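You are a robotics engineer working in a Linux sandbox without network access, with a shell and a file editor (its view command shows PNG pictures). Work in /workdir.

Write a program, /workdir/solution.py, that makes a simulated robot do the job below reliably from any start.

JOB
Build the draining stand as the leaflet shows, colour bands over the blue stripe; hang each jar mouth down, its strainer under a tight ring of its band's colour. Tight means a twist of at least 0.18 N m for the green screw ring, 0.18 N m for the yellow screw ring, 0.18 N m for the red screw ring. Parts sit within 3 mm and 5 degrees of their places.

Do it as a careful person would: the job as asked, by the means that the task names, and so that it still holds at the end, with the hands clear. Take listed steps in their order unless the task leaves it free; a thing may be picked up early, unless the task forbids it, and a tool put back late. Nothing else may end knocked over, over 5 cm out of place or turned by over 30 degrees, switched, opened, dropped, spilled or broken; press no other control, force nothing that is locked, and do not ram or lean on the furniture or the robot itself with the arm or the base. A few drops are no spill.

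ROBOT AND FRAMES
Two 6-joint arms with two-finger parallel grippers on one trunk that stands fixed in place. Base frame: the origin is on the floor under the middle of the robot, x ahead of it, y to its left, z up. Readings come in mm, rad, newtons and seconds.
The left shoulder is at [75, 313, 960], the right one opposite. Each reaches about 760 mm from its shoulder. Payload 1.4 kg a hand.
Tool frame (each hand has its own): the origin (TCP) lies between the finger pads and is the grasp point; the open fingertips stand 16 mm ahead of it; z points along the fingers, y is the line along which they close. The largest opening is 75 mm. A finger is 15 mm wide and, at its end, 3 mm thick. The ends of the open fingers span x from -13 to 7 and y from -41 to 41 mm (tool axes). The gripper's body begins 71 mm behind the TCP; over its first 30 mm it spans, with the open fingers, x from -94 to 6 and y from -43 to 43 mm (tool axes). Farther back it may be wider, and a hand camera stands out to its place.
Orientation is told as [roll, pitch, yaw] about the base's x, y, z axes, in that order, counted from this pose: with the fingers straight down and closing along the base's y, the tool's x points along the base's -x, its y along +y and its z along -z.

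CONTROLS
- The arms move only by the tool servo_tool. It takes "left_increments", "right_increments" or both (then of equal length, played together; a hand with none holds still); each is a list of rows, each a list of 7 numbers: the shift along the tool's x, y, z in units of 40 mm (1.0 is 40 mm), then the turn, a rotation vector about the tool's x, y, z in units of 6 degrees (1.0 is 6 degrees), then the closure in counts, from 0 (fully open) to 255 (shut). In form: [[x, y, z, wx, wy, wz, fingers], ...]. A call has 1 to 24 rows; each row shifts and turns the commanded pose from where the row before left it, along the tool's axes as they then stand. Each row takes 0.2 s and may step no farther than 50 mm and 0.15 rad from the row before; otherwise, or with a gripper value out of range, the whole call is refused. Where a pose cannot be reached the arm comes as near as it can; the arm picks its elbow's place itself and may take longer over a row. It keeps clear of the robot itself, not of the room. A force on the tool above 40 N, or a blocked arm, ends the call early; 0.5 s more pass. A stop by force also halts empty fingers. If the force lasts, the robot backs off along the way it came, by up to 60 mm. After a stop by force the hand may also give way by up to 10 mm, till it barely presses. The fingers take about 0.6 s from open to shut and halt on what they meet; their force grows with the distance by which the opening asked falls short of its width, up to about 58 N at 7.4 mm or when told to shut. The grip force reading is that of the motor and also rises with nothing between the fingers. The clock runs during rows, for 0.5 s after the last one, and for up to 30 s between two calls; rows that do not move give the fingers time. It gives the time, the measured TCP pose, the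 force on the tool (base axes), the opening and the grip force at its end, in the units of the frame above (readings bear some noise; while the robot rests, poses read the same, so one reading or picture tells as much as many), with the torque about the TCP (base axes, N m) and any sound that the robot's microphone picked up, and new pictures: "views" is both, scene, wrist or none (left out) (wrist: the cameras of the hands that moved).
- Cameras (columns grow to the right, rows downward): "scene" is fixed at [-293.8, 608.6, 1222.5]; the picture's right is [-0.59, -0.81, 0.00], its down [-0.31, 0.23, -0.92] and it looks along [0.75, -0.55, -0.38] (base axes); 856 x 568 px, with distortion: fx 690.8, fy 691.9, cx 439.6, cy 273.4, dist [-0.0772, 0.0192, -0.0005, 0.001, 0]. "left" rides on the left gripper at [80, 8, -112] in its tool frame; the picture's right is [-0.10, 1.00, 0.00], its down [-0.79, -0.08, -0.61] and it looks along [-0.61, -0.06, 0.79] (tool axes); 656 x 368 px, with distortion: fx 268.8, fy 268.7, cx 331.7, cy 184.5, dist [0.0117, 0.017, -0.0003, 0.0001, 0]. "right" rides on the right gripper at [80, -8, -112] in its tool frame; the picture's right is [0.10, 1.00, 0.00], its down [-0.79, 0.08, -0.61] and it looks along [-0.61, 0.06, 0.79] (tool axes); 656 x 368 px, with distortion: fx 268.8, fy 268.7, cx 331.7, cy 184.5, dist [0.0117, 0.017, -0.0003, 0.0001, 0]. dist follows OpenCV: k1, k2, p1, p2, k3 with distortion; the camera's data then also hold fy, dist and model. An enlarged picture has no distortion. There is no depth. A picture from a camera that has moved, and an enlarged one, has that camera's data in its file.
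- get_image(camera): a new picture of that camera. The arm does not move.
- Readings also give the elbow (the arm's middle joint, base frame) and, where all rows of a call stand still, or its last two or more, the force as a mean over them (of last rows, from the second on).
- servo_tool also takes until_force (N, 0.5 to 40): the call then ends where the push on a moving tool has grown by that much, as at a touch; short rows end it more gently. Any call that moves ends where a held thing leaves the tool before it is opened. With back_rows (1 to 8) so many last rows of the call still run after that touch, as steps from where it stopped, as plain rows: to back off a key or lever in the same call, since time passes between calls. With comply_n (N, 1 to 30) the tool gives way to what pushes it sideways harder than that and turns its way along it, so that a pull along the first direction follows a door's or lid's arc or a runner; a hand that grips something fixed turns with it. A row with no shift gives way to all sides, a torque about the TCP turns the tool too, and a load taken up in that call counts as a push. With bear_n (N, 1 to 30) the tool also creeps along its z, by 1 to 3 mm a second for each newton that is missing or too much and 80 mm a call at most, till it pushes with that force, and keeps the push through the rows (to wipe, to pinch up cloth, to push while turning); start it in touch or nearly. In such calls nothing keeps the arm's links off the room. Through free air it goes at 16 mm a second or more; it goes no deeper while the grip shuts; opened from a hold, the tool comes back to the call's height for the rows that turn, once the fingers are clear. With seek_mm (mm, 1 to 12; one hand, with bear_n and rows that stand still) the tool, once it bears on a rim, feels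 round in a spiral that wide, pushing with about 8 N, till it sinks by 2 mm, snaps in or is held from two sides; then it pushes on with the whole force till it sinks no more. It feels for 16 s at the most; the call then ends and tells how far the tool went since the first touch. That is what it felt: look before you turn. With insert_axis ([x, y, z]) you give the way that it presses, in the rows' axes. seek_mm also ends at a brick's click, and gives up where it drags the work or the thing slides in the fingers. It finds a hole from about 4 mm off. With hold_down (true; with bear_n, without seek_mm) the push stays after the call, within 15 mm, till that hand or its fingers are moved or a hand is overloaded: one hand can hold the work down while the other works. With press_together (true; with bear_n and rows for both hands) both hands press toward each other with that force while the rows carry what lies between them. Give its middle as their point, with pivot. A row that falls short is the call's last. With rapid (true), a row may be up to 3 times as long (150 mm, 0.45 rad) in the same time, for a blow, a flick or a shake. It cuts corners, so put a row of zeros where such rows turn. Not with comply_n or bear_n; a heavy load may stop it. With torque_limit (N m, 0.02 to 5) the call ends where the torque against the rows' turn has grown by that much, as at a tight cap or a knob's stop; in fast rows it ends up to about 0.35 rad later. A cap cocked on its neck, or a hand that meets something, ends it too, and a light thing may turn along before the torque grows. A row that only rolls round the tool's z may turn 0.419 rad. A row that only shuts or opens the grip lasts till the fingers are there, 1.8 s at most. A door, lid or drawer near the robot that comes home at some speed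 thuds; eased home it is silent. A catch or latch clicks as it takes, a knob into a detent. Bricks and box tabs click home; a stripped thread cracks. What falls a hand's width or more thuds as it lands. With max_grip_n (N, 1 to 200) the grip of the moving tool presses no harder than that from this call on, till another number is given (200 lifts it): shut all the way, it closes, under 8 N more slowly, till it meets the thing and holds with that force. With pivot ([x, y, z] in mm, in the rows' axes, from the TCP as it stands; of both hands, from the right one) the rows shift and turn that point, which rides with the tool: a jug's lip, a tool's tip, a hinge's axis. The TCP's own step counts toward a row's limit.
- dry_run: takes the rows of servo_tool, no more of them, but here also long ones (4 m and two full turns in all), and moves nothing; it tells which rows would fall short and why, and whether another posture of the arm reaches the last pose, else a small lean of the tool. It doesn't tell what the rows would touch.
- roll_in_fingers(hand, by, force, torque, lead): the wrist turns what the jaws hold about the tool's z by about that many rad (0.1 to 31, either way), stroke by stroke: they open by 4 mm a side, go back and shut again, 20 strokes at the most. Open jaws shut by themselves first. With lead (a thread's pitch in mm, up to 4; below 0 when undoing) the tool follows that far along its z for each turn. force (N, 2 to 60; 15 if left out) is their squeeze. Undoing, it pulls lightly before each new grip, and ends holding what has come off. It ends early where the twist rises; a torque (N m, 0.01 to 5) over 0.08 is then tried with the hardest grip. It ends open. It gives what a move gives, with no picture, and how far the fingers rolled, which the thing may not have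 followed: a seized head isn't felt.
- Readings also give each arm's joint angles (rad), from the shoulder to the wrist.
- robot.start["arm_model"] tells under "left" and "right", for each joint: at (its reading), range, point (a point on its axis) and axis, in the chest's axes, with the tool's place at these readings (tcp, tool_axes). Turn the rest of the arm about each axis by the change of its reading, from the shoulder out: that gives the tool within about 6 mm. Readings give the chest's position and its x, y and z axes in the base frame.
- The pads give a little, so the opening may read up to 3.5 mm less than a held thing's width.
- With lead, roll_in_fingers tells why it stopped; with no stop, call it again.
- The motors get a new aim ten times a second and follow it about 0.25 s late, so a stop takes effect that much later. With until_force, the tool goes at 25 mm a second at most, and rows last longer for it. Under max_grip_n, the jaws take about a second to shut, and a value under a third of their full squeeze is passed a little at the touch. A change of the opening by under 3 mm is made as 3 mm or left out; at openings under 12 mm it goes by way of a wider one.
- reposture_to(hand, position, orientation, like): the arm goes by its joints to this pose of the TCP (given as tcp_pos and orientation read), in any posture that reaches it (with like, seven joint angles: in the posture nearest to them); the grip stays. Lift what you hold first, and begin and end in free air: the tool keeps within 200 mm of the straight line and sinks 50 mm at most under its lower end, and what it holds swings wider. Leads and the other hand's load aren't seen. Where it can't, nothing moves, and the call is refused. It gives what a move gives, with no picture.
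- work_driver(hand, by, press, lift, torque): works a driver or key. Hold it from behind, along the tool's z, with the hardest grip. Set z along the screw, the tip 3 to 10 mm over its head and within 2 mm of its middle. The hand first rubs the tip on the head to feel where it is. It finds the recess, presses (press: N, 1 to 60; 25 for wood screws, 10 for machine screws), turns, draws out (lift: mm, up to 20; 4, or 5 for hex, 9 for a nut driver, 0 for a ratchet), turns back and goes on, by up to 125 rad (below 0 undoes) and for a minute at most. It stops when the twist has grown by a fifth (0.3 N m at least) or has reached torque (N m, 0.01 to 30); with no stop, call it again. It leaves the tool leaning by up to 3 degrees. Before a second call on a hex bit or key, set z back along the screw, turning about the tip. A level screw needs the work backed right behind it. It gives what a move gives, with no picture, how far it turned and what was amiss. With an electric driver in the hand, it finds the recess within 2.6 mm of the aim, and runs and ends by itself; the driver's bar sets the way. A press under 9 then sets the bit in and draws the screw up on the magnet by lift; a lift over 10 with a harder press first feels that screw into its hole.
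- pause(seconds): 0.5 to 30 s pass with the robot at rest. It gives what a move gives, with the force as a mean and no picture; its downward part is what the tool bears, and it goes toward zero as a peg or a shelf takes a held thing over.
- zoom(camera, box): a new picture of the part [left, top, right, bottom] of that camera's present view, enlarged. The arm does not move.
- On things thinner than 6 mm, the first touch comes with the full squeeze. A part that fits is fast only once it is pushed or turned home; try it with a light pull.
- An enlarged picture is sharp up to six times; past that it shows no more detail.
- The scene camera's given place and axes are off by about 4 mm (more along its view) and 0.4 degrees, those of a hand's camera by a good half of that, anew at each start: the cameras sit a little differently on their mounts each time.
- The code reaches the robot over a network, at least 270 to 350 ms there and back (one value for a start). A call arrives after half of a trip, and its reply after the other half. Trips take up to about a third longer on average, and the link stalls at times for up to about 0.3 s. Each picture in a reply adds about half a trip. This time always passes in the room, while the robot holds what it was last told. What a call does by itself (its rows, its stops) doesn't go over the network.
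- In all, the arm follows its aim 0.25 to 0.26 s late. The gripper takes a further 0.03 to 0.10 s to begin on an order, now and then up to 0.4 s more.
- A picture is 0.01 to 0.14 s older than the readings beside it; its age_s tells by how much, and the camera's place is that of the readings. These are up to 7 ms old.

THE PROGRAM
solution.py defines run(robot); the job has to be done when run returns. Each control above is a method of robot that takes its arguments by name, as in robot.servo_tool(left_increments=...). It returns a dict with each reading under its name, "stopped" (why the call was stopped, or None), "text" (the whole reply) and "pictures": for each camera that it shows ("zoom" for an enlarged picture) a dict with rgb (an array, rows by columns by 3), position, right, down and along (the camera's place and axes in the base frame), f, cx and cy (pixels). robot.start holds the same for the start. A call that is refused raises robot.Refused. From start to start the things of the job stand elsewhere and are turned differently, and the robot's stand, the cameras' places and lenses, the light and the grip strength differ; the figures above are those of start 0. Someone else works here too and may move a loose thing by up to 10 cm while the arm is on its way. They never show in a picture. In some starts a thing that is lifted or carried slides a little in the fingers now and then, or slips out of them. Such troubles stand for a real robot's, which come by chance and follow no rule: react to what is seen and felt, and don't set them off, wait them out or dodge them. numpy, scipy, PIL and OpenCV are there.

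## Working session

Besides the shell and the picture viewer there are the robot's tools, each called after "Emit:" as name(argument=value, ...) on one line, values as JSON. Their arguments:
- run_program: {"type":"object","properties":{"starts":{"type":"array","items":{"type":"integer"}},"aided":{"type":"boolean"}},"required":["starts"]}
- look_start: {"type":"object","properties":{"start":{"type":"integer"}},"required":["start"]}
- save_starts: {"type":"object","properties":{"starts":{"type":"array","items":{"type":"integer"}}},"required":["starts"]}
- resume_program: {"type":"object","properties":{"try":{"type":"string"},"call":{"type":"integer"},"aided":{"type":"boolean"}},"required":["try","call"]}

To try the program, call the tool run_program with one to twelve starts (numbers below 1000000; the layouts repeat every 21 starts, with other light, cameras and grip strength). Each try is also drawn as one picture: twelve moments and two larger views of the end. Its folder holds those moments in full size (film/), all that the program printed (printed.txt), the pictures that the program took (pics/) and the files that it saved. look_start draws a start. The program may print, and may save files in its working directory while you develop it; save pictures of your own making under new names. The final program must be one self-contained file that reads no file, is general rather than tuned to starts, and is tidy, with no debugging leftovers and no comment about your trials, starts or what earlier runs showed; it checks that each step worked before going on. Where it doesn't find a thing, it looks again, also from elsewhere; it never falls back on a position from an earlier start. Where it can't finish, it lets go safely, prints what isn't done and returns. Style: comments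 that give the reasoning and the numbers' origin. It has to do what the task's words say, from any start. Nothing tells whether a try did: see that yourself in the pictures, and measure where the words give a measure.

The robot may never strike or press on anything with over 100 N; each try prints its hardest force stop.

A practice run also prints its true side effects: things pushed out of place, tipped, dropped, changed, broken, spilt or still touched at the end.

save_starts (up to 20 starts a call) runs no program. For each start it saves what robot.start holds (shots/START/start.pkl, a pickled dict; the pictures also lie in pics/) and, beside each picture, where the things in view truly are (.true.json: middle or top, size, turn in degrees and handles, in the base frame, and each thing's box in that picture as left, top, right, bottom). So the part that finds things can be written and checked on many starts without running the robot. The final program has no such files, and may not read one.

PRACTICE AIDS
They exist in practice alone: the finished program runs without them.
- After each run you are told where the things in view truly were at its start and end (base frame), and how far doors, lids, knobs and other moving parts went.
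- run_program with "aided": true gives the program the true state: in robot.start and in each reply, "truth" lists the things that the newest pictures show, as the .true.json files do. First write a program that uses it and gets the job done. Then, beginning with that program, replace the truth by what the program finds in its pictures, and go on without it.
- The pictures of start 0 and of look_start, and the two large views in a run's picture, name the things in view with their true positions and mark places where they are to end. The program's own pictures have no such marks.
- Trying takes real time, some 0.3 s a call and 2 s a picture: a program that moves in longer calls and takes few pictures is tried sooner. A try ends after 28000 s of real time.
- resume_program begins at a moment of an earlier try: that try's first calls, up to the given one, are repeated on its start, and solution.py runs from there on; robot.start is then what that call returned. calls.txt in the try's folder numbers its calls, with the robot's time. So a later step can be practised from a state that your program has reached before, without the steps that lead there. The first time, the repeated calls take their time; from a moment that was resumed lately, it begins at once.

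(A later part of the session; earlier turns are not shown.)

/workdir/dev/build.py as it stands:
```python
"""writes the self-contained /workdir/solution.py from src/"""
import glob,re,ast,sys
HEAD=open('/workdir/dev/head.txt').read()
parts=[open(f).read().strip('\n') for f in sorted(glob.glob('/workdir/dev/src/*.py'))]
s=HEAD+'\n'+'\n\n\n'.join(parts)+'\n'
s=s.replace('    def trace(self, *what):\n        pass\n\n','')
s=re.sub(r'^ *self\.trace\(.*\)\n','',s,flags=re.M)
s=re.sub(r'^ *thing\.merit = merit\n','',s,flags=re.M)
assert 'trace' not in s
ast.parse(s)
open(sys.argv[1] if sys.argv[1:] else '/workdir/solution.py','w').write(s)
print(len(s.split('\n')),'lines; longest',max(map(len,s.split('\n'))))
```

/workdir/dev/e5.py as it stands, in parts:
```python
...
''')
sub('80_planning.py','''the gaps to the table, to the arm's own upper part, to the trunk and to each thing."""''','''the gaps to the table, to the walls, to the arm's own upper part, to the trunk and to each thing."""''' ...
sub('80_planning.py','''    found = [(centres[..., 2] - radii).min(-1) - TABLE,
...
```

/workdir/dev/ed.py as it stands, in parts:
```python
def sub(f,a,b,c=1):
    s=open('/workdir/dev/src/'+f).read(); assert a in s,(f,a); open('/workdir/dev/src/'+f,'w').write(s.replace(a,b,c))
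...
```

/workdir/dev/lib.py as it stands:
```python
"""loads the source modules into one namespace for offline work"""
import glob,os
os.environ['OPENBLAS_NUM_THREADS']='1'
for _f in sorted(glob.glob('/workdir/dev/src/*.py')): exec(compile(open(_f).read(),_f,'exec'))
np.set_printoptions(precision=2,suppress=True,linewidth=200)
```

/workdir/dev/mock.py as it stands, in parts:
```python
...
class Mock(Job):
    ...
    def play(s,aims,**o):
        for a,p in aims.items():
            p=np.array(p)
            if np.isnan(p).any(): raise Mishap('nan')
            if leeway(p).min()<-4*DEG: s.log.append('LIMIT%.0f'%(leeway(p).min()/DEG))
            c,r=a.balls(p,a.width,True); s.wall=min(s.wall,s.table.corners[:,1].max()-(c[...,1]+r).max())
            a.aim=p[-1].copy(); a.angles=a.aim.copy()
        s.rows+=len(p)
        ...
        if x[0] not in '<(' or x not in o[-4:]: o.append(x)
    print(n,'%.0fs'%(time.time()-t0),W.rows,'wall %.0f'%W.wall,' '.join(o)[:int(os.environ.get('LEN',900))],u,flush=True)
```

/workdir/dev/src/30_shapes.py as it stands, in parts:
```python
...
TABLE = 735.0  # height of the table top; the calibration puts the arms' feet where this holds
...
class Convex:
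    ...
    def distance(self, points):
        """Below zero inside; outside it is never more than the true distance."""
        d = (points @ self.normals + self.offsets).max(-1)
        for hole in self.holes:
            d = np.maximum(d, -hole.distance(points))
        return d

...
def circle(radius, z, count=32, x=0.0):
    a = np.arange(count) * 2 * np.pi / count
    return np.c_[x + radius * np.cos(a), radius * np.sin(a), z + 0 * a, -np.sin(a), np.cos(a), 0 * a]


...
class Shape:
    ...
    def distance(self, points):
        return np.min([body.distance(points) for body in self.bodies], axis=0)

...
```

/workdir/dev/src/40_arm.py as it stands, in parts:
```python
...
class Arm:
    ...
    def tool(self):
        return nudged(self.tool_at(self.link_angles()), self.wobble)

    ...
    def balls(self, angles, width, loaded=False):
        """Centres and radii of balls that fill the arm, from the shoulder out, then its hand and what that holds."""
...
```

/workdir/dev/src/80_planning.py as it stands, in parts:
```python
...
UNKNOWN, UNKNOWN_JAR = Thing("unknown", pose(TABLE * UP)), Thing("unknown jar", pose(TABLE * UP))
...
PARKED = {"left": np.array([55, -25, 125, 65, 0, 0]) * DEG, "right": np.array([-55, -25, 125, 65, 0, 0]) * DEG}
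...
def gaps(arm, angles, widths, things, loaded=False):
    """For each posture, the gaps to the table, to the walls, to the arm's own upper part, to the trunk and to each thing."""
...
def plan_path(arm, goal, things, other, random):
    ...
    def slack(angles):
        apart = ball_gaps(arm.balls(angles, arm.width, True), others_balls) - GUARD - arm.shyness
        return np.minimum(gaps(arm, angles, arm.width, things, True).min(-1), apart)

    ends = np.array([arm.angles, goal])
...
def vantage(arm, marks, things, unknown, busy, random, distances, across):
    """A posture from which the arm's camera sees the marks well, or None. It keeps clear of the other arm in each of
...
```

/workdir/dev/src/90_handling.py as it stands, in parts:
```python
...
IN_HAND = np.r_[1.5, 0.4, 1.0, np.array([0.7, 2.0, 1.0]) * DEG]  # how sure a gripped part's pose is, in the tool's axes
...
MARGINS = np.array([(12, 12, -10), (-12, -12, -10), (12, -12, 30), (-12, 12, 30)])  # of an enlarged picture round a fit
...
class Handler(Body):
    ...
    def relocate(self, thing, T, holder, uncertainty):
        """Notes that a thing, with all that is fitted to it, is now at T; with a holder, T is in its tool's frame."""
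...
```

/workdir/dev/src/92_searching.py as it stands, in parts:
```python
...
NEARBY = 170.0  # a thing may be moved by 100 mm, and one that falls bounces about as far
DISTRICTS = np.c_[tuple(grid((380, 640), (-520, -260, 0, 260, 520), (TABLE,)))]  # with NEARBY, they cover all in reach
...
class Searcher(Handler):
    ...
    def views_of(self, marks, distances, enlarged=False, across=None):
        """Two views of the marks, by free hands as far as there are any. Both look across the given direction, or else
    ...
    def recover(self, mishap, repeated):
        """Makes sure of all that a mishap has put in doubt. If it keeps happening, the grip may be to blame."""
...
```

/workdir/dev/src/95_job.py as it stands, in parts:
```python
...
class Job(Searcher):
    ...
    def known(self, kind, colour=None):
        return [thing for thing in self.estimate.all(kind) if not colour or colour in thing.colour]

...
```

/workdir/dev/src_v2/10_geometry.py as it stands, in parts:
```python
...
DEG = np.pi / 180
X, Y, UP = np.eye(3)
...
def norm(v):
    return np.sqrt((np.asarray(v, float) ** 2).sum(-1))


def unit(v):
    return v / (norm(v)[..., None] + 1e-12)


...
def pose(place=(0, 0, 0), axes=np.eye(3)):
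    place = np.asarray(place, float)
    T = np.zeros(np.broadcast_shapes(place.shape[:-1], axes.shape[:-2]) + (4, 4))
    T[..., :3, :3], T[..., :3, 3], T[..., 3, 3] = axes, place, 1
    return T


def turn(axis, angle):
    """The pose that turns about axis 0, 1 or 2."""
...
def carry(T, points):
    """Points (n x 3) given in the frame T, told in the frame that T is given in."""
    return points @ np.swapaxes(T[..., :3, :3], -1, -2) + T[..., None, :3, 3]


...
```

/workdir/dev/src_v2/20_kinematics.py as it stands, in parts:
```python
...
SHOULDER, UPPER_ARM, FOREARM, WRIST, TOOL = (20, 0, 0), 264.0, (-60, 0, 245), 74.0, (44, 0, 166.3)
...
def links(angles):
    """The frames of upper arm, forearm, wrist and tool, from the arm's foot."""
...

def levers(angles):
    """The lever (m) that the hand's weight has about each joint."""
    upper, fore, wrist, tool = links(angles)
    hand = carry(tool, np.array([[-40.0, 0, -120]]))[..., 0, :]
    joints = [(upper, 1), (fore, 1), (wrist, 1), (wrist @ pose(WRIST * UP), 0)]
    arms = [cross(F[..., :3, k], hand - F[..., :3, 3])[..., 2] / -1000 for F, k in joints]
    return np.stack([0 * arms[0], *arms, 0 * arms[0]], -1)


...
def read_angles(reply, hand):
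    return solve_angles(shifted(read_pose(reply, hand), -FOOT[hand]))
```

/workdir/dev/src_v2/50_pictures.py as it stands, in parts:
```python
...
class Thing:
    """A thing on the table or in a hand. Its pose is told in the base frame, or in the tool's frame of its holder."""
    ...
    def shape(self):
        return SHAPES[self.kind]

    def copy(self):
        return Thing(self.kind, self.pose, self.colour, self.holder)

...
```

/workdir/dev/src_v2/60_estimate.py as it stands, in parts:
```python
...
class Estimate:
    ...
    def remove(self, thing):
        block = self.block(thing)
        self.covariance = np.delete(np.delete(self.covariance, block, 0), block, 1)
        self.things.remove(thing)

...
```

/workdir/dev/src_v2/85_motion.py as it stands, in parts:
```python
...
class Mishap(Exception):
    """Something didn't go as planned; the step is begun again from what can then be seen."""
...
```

View /workdir/view/a.png

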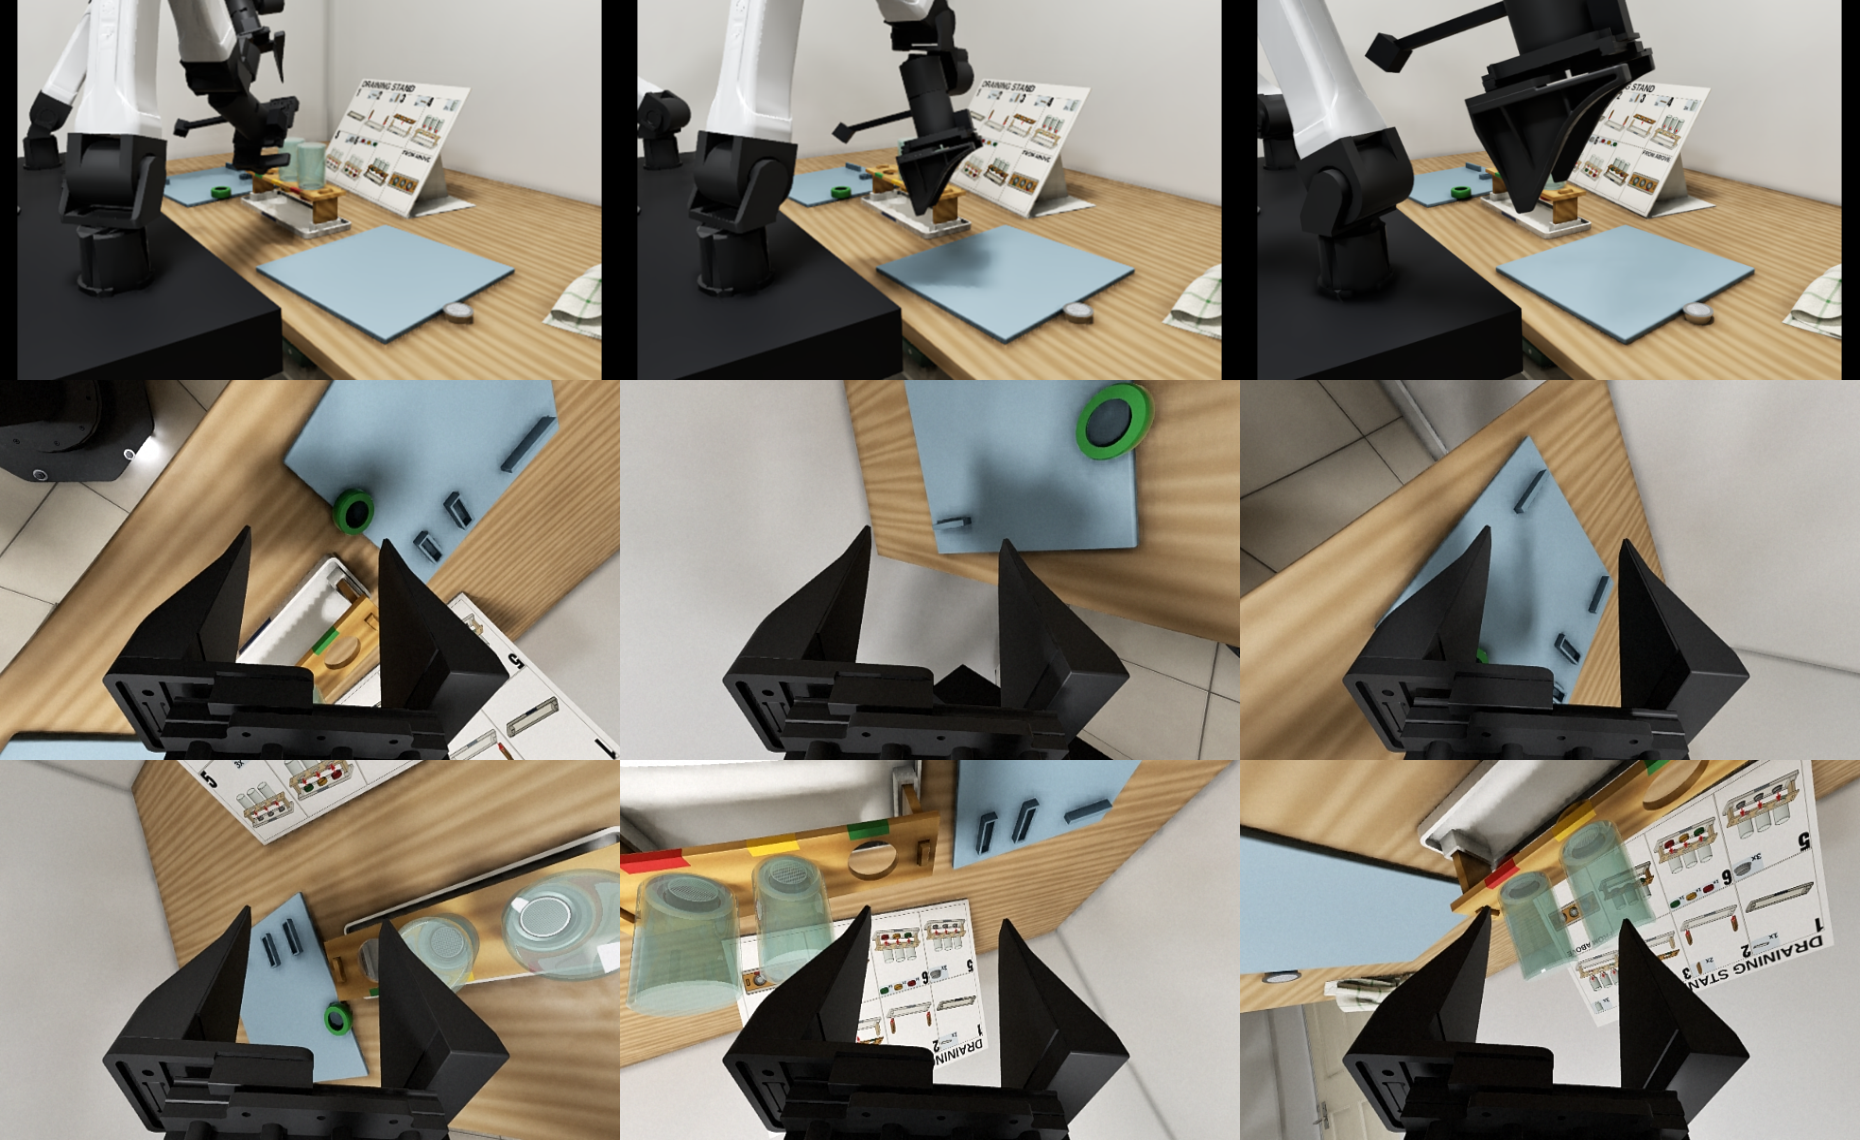

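Emit:
save_starts(starts=[127,128,135,145,162])

```text
shots/127: start.pkl, pics/000_scene.true.json, pics/000_right.true.json, pics/000_left.true.json
shots/128: start.pkl, pics/000_scene.true.json, pics/000_right.true.json, pics/000_left.true.json
shots/135: start.pkl, pics/000_scene.true.json, pics/000_right.true.json, pics/000_left.true.json
shots/145: start.pkl, pics/000_scene.true.json, pics/000_right.true.json, pics/000_left.true.json
shots/162: start.pkl, pics/000_scene.true.json, pics/000_right.true.json, pics/000_left.true.json
```

```bash
cd /workdir/dev; export OMP_NUM_THREADS=1 OPENBLAS_NUM_THREADS=1; grep -n "LINK_BALLS" -A6 src/30_shapes.py | head -20; cat > t_rad.py <<'E'
from mock import *
W=Mock(13); L,R=W.arms['left'],W.arms['right']
R.angles=PARKED['right'].copy(); L.angles=PARKED['left'].copy(); rng=np.random.default_rng(1)
rad=lambda a: norm(carry(links(a)[2],WRIST*UP[None])[...,0,:2])
out=[]
for k in range(40):
    place=DISTRICTS[[2,3,4,3][k%4]]
    marks=circle(0.6*NEARBY,TABLE,8)[:,:3]+place*[1,1,0]
    a=vantage(L,marks,W.things,UNKNOWN_JAR,[R.balls(R.angles,75,True)],rng,(280,460),unit(rng.normal(size=3)*[1,1,0]-UP))
    if a is not None: out.append((int(rad(a)),int(a[1]/DEG)))
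print(sorted(out), rad(PARKED['left']))
E
time python t_rad.py; cat o1.txt
```

```text
220:LINK_BALLS = (np.array([(0, 0, z, 45) for z in (-5, 60, 130, 200, 264)]),
221-              np.array([(-60, 0, z, 38) for z in (50, 105, 160, 215)]),
222-              np.array([(0, 0, 0, 40), (-35, 0, 25, 38), (-55, 0, 64, 36), (-82, 0, 64, 36)]))
223-
224-
225-def hand_balls(tools, widths):
226-    """Centres and radii of balls that fill the hand, for tool poses with their openings."""
[(218, -13), (236, -9), (236, -8), (237, -7), (243, -6), (247, -8), (266, 0), (267, 0), (267, 0), (268, 0), (268, 0), (271, 0), (272, -1), (278, 3), (284, 1), (287, 5), (294, 6), (302, 10), (309, 10), (329, 15), (348, 16), (352, 17), (360, 21), (364, 24), (380, 23), (386, 33), (390, 25), (394, 32), (398, 27), (403, 29), (403, 32), (405, 32), (407, 30), (420, 36), (424, 37), (425, 35), (430, 37), (446, 41), (450, 43), (458, 46)] 179.27817838604867
1 41s 2656 wall 121 S0 S2 L:leg6/0.3 L:leg24/0.3 L:bar18/0.3 R:str0/0.5 N7 (inf 1.7) L:rin36/1.5 @380,-210/169 R:rin0/0.7 H0.4 | R:jar0/0.3 @395,-240/184 R:str0/0.5 N6 L:rin48/1.0 H0.4 | | R:jar24/0.4 @395,-240/184 R:str0/0.5 N6 R:rin30/0.8 H0.3 | | []
3 33s 1836 wall 182 S0 S2 L:leg12/0.3 L:leg42/0.5 L:bar18/0.3 R:str0/0.4 N7 L:rin42/1.0 H0.3 | R:jar18/0.3 @350,-75/80 R:str6/0.5 N6 L:rin12/0.7 H0.4 | | <<hang_jar: no jar can be found>> ['the green jar']
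8 47s 2683 wall 65 S0 S2 L:leg24/0.3 (inf 3.3) L:leg24/0.5 @410,585/94 L:leg54/1.5 L:bar24/0.3 R:jar0/0.3 @395,-180/79 R:str0/0.5 N6 L:rin36/0.9 H0.4 | R:jar0/0.3 @380,-60/64 R:str0/0.5 N7 L:rin12/0.7 H0.3 | | R:jar36/0.5 @380,-60/64 R:str0/0.5 N6 L:rin12/0.7 H0.4 | | []
10 42s 2742 wall 176 S0 S2 L:leg12/0.3 L:leg30/0.4 L:bar18/0.3 R:jar0/0.3 @395,-270/121 R:str0/0.5 N6 L:rin54/1.3 H0.4 | R:jar0/0.3 @395,-285/121 R:str0/0.5 N7 L:rin54/1.3 H0.3 | | R:jar36/0.5 @395,-225/122 (inf inf) DRAW R:str48/0.9 N9 L:rin42/1.2 H0.2 | | []
11 38s 1946 wall 152 S0 S2 L:leg12/0.3 L:leg48/0.5 L:bar18/0.3 R:jar0/0.3 @350,-105/74 R:str0/0.5 N6 L:rin18/0.8 H0.3 | R:jar0/0.3 @350,-105/74 R:str0/0.5 N6 L:rin18/0.8 H0.4 | | R:jar36/0.5 @350,-105/74 <<hang_jar: no strainer can be found>> ['the green jar']
real	0m9.876s
user	0m8.990s
sys	0m0.693s
```

```bash
cd /workdir/dev; export OMP_NUM_THREADS=1 OPENBLAS_NUM_THREADS=1; cat > e6.py <<'E'
from ed import *
sub('20_kinematics.py','''def levers(angles):''','''def wrist_reach(angles):
    """How far out from the foot's axis the wrist is. Near that axis, the tool's pose no longer tells the heading."""
    return carry(links(angles * [0, 1, 1, 1, 1, 1])[2], WRIST * UP[None])[..., 0, 0]


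def levers(angles):''')
sub('80_planning.py','''        return np.minimum(gaps(arm, angles, arm.width, things, True).min(-1), apart)
''','''        return np.min([gaps(arm, angles, arm.width, things, True).min(-1), apart, wrist_reach(angles) - 50], 0)
''')
E
python e6.py; pkill -f mock.py; cp o1.txt o1_old.txt
sed -i "s/            a.aim=p\[-1\].copy();/            s.rad=min(getattr(s,'rad',999),wrist_reach(p).min())\n            a.aim=p[-1].copy();/; s/'wall %.0f'%W.wall/'wall %.0f rad %.0f'%(W.wall,W.rad)/" mock.py
(LEN=260 python mock.py 14 16 17 18 20 15 0 2 4 5 6 7 > o1.txt 2>&1 &)
cat > t_drop.py <<'E'
from mock import *
import mock
class M(Mock):
    hunt=Job.hunt
    def seek(s,kind,colour,views,area,known):
        s.views_of(np.vstack([carry(s.true.pose,s.true.shape.corners)+1.5*d for d in MARGINS]),(170,330),True); return s.true.copy()
    def play(s,aims,**o):
        for a,p in aims.items():
            p=np.vstack([np.linspace(x,y,4) for x,y in zip([a.aim,*p],p)])
            if hasattr(s,'true'):
                c,r=a.balls(p,a.width); g=(s.true.distance(c)-r).min(-1); s.gap.append((a.hand,int(g[0]),int(g.min()),int((c[-1,:,2]-r).min()-TABLE)))
        Mock.play(s,aims,**o)
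for wary in (False,True):
  for seed in range(3):
    W=M(13); mock.W=W; W.gap=[]; W.random=np.random.default_rng(seed); L,R=W.arms['left'],W.arms['right']
    if not wary: W.wary_of=lambda k: contextlib.nullcontext()
    L.angles=PARKED['left'].copy(); L.aim=L.angles.copy()
    R.angles=np.array([0.412,0.7,1.676,1.019,0,0]); R.angles=read_angles({'right_tcp_pos':[412.0,-271.9,837.8],'right_orientation':[0.012,0.562,1.583]},'right'); R.aim=R.angles.copy()
    for j in W.known('jar')[1:]: W.estimate.remove(j)
    jar=W.known('jar')[0]; W.relocate(jar,pose((2,0,2))@turn(1,1.0),R,IN_HAND); R.held=jar; R.held_width=56; R.closure=255; R.width=0
    W.true=Thing('jar',pose((410,-334,796)),'jade')
    W.recover(Mishap('x'),False)
    print(wary,seed,[g for g in W.gap if g[0]=='right' or g[2]<60],jar.pose[:3,3].round(),W.unknown.kind,flush=True)
E
time python t_drop.py
```

```text
False 0 [('right', 20, 20, 85), ('right', 30, 14, 111), ('right', 16, 15, 108)] [ 410. -334.  796.] unknown
False 1 [('right', 20, 20, 85), ('right', 30, 15, 114), ('right', 18, 12, 110)] [ 410. -334.  796.] unknown
False 2 [('right', 20, 20, 85), ('right', 30, 5, 113), ('right', 5, 5, 120)] [ 410. -334.  796.] unknown
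True 0 [('right', 20, 20, 85), ('right', 20, 20, 143), ('right', 39, 33, 145), ('right', 33, 33, 149)] [ 410. -334.  796.] unknown
True 1 [('right', 20, 20, 85), ('right', 20, 20, 143), ('right', 39, 34, 147), ('right', 36, 34, 144)] [ 410. -334.  796.] unknown
True 2 [('right', 20, 20, 85), ('right', 20, 20, 143), ('right', 39, 32, 144), ('right', 32, 31, 143)] [ 410. -334.  796.] unknown
real	0m18.246s
user	0m17.054s
sys	0m0.918s
```

```bash
cd /workdir/dev; export OMP_NUM_THREADS=1 OPENBLAS_NUM_THREADS=1; cat > t_far.py <<'E'
from mock import *
import mock
for n in (14,3,19,0):
    W=Mock(n); mock.W=W
    for p in [j.pose for j in W.known('jar')]+([pose((670,-147,781))@turn(0,.5)] if n==3 else []):
        t=Thing('jar',p); res=[]
        for u in (UNKNOWN,UNKNOWN_JAR):
            W.unknown=u; ds=[]
            for a in W.arms.values(): a.angles=PARKED[a.hand].copy(); a.aim=a.angles.copy()
            W.look=lambda arms,around=None:[int(norm((arms[0].tool()@arms[0].lens)[:3,3]-p[:3,3]))]
            res.append(W.views_of(carry(t.pose,t.shape.corners),(170,330)))
        print(n,p[:3,3].round(),res,flush=True)
E
python t_far.py; for r in 034_start150 033_start127 033_start135 034_start162 033_start128; do python rc.py $r | grep -v "leg\|ring\|bar\|dish\|board\|cloth" | tr '\n' ' ' | sed 's/  */ /g'; echo; done; cat o1.txt
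```

```text
14 [ 662. -228.  796.] [[217, 232], [260, 285]]
14 [ 445. -457.  790.] [[229, 232], [241, 254]]
3 [ 418. -180.  796.] [[225, 292], [237, 317]]
3 [ 551. -447.  786.] [[219, 228], [247, 246]]
3 [ 670. -147.  781.] [[228, 324], [272, 301]]
19 [608.  10. 786.] [[222, 274], [281, 305]]
19 [ 583. -266.  796.] [[216, 224], [253, 319]]
19 [ 692. -162.  763.] [[273, 284], [312, 322]]
0 [ 652. -262.  796.] [[225, 307], [253, 243]]
0 [431.  68. 786.] [[219, 263], [246, 331]]
034_start150 [[ 263. 729.] [ 274. -643.] [1095. -636.] [1084. 736.]] leaflet white [809. 46. 735.] tilt 0 yaw -93 jar jade [ 417. -181. 796.] tilt 0 yaw 3 jar jade [ 549. -448. 786.] tilt 0 yaw 6 strainer steel [ 315. -134. 752.] tilt 0 yaw -0 strainer steel [ 562. -334. 752.] tilt 0 yaw -0 
033_start127 [[ 212. 724.] [ 212. -652.] [1036. -652.] [1036. 724.]] leaflet white [729. 35. 735.] tilt 0 yaw -102 jar jade [ 441. -379. 796.] tilt 0 yaw 1 jar jade [ 586. -363. 786.] tilt 0 yaw -2 jar jade [ 512. -204. 796.] tilt 0 yaw 5 strainer steel [298. 95. 742.] tilt 0 yaw 0 strainer steel [261. -61. 742.] tilt 0 yaw 0 strainer steel [ 297. -339. 752.] tilt 0 yaw -0 
033_start135 [[ 268. -540.] [1084. -540.] [1084. 820.] [ 268. 820.]] leaflet white [780. 139. 735.] tilt 0 yaw -90 jar jade [373. -36. 796.] tilt 0 yaw -1 jar jade [536. -88. 796.] tilt 0 yaw -1 jar jade [ 409. -352. 763.] tilt 90 yaw -1 strainer steel [321. 151. 742.] tilt 0 yaw -1 strainer steel [314. 70. 742.] tilt 0 yaw -0 strainer steel [622. -85. 752.] tilt 0 yaw -0 
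034_start162 [[ 316. 876.] [ 316. -492.] [1148. -492.] [1148. 876.]] leaflet white [854. 181. 735.] tilt 0 yaw -103 jar jade [662. 264. 786.] tilt 0 yaw -1 jar jade [ 385. -252. 796.] tilt 0 yaw 4 jar jade [ 560. -364. 763.] tilt 90 yaw 2 strainer steel [378. 149. 742.] tilt 0 yaw 0 strainer steel [ 564. -226. 752.] tilt 0 yaw 0 strainer steel [380. -79. 748.] tilt 27 yaw -1 
033_start128 [[ 220. -540.] [1052. -540.] [1052. 836.] [ 220. 836.]] leaflet white [730. 186. 735.] tilt 0 yaw -77 jar jade [ 352. -221. 796.] tilt 0 yaw 4 jar jade [351. -89. 796.] tilt 0 yaw 6 jar jade [312. 5. 786.] tilt 0 yaw -1 strainer steel [ 339. -356. 742.] tilt 0 yaw 0 strainer steel [ 615. -336. 742.] tilt 0 yaw 0 
14 31s 2000 wall 175 rad 179 S0 S2 L:leg30/0.4 L:leg54/0.6 L:bar24/0.3 R:jar5/0.3 @380,-60/66 R:str0/0.5 N7 L:rin18/0.8 H0.3 | R:jar48/0.6 @380,-60/66 R:str0/0.5 N7 L:rin18/0.8 H0.3 | | <<hang_jar: no jar can be found>> ['the green jar']
16 28s 1352 wall 178 rad 179 S0 S2 L:leg0/0.3 L:leg24/0.4 L:bar18/0.3 R:str0/0.5 N6 (inf 1.7) L:rin30/1.5 @380,-195/160 R:rin0/0.7 H0.5 | R:jar0/0.3 @395,-225/175 <<hang_jar: no strainer can be found>> ['the green jar', 'the yellow jar']
17 44s 2831 wall 113 rad 179 S0 S2 L:leg24/0.3 L:leg48/0.6 L:bar24/0.3 R:jar0/0.3 @395,-90/76 R:str6/0.5 N7 L:rin24/0.8 H0.4 | L:jar60/0.9 @395,-90/76 R:str12/0.5 N6 L:rin24/0.8 H0.4 | | (inf 2.8) R:jar48/2.3 @380,-45/61 L:jar48/0.5 @395,-90/76 R:str24/0.6 N7 L:rin24/0.8 H0.3 | | []
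18 41s 2651 wall 131 rad 136 S0 S2 L:leg6/0.3 L:leg36/0.4 L:bar18/0.3 R:str0/0.5 N7 (inf 1.4) L:rin0/1.1 @335,-60/67 R:rin0/0.7 H0.4 | R:str0/0.5 N7 L:rin48/1.0 H0.3 | | R:jar48/0.6 @335,-60/67 R:str6/0.5 N6 R:rin0/0.6 H0.4 | | []
20 35s 1911 wall 188 rad 179 S0 S2 L:leg6/0.3 L:leg24/0.3 L:bar18/0.3 R:jar0/0.3 @395,-225/174 R:str0/0.5 N7 L:rin48/1.0 H0.2 | R:jar0/0.3 @395,-225/174 R:str0/0.5 N6 L:rin48/1.0 H0.3 | | <<hang_jar: no jar can be found>> ['the green jar']
15 41s 2673 wall 195 rad 154 S0 S2 L:leg30/0.4 L:leg36/0.4 L:bar18/0.3 R:jar31/2.0 @440,-120/124 R:str24/0.6 N7 L:rin30/0.9 H0.3 | R:jar0/0.3 @455,-150/139 R:str6/0.5 N6 L:rin42/1.0 H0.3 | | L:jar48/0.6 @455,-150/139 R:str13/0.6 N7 L:rin42/1.0 H0.2 | | []
0 31s 1923 wall 164 rad 179 S0 S2 L:leg24/0.3 L:leg42/0.5 L:bar24/0.3 L:jar6/0.3 @380,-60/64 R:str0/0.5 N6 L:rin18/0.8 H0.4 | R:jar36/0.5 @440,-195/124 R:str12/0.5 N7 L:rin48/1.0 H0.4 | | <<hang_jar: no jar can be found>> ['the green jar']
```

```bash
cd /workdir; pkill -f mock.py; cat dev/o1.txt | tail -4 | cut -c1-60; python dev/build.py; cp solution.py dev/final_v3.py; cp -r dev/src dev/src_v3; python -m pyflakes solution.py 2>&1 | head; python -c "import solution"; diff dev/final_v2.py solution.py
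```

```text
18 41s 2651 wall 131 rad 136 S0 S2 L:leg6/0.3 L:leg36/0.4 L:
20 35s 1911 wall 188 rad 179 S0 S2 L:leg6/0.3 L:leg24/0.3 L:
15 41s 2673 wall 195 rad 154 S0 S2 L:leg30/0.4 L:leg36/0.4 L
0 31s 1923 wall 164 rad 179 S0 S2 L:leg24/0.3 L:leg42/0.5 L:
2701 lines; longest 125
python3.13: No module named pyflakes
158a159,163
> def wrist_reach(angles):
>     """How far out from the foot's axis the wrist is. Near that axis, the tool's pose no longer tells the heading."""
>     return carry(links(angles * [0, 1, 1, 1, 1, 1])[2], WRIST * UP[None])[..., 0, 0]
> 
> 
327a333
>     "unknown jar": Shape([box(500, 900, 0, 115, 630)]),  # and a jar, upright on a board
445a452
>         self.walls = np.full(2, np.inf)  # the x and the y that it has to stay below, once they are known
1237c1244,1245
< TRUNK, UNKNOWN = Thing("trunk", np.eye(4)), Thing("unknown", pose(TABLE * UP))
---
> TRUNK = Thing("trunk", np.eye(4))
> UNKNOWN, UNKNOWN_JAR = Thing("unknown", pose(TABLE * UP)), Thing("unknown jar", pose(TABLE * UP))
1320c1328
<     """For each posture, the gaps to the table, to the arm's own upper part, to the trunk and to each thing."""
---
>     """For each posture, the gaps to the table, to the walls, to the arm's own upper part, to the trunk and to each thing."""
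1324c1332
<     found = [(centres[..., 2] - radii).min(-1) - TABLE,
---
>     found = [(centres[..., 2] - radii).min(-1) - TABLE, ((arm.walls - centres[..., :2]).min(-1) - radii).min(-1),
1445c1453
<         return np.minimum(gaps(arm, angles, arm.width, things, True).min(-1), apart)
---
>         return np.min([gaps(arm, angles, arm.width, things, True).min(-1), apart, wrist_reach(angles) - 50], 0)
1480c1488
< def vantage(arm, marks, things, busy, random, distances, across):
---
> def vantage(arm, marks, things, unknown, busy, random, distances, across):
1496c1504
<             room = gaps(arm, angles[some], WIDEST, things + [UNKNOWN], True).min(-1)
---
>             room = gaps(arm, angles[some], WIDEST, things + [unknown], True).min(-1)
1737a1746
>         self.unknown = UNKNOWN  # the space that empty hands keep out of on their way
1761c1770
<         for unknown in ([UNKNOWN], [], [])[bool(arm.held):]:
---
>         for unknown in ([self.unknown], [], [])[bool(arm.held):]:
1854c1863
<             angles = vantage(other, marks, self.things, busy, self.random, distances, sight)
---
>             angles = vantage(other, marks, self.things, self.unknown, busy, self.random, distances, sight)
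2148a2158,2175
>     @contextlib.contextmanager
>     def wary_of(self, kind):
>         """A jar whose place is in doubt may stand anywhere, for even a dropped one can land upright, and it rolls far
>         if it is toppled. So the hands go straight up before they go sideways, and keep above it meanwhile."""
>         before = self.unknown
>         try:
>             if "jar" in kind:
>                 self.unknown = UNKNOWN_JAR
>                 for arm in self.arms.values():
>                     centres, radii = arm.balls(arm.angles, arm.width, True)
>                     lift = TABLE + UNKNOWN_JAR.shape.corners[:, 2].max() + ROOM - (centres[:, 2] - radii).min()
>                     if lift > 10:
>                         with contextlib.suppress(Mishap):  # as far as its reach and the other arm allow
>                             self.nudge(arm, lift * UP)
>             yield
>         finally:
>             self.unknown = before
> 
2157c2184
<             angles = vantage(arm, marks, self.things, busy, self.random, distances, sight)
---
>             angles = vantage(arm, marks, self.things, self.unknown, busy, self.random, distances, sight)
2199,2203c2226,2231
<         for place in places:
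<             views = self.views_of(circle(0.6 * NEARBY, TABLE, 8)[:, :3] + place * [1, 1, 0], (280, 460))
<             thing = views and self.seek(kind, colour, views, place[:2] + np.array([[-NEARBY], [NEARBY]]), known)
<             if thing:
<                 return thing
---
>         with self.wary_of(kind):
>             for place in places:
>                 views = self.views_of(circle(0.6 * NEARBY, TABLE, 8)[:, :3] + place * [1, 1, 0], (280, 460))
>                 thing = views and self.seek(kind, colour, views, place[:2] + np.array([[-NEARBY], [NEARBY]]), known)
>                 if thing:
>                     return thing
2271c2299,2300
<             self.recognise(thing, self.views_of(carry(thing.pose, thing.shape.corners), (170, 330)))
---
>             with self.wary_of(thing.kind):
>                 self.recognise(thing, self.views_of(carry(thing.pose, thing.shape.corners), (170, 330)))
2325a2355,2356
>         for arm in self.arms.values():  # the table stands in the room's corner, and its outline is good to 10 mm
>             arm.walls = self.table.corners[:, :2].max(0) - 10
2339,2340c2370,2372
<                 thing = (self.seek(kind, look, views, WHOLE_TABLE, self.things)
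<                          or self.hunt(kind, look, DISTRICTS, self.things))
---
>                 with self.wary_of(kind):
>                     thing = (self.seek(kind, look, views, WHOLE_TABLE, self.things)
>                              or self.hunt(kind, look, DISTRICTS, self.things))
2615,2616c2647
<                 if not repeated:
<                     print(f"{step.__name__}: {error}")
---
>                 print(f"{step.__name__}: {error}")
```

```bash
cd /workdir; sed -i "s/For each posture, the gaps to the table, to the walls, to the arm's own upper part, to the trunk and to each thing./For each posture, the gaps to the table, the walls, the arm's own upper part, the trunk and each thing./" dev/src/80_planning.py; python dev/build.py; cp solution.py dev/final_v3.py; cp dev/src/* dev/src_v3/; python -c "import solution"
```

```text
2701 lines; longest 124
```

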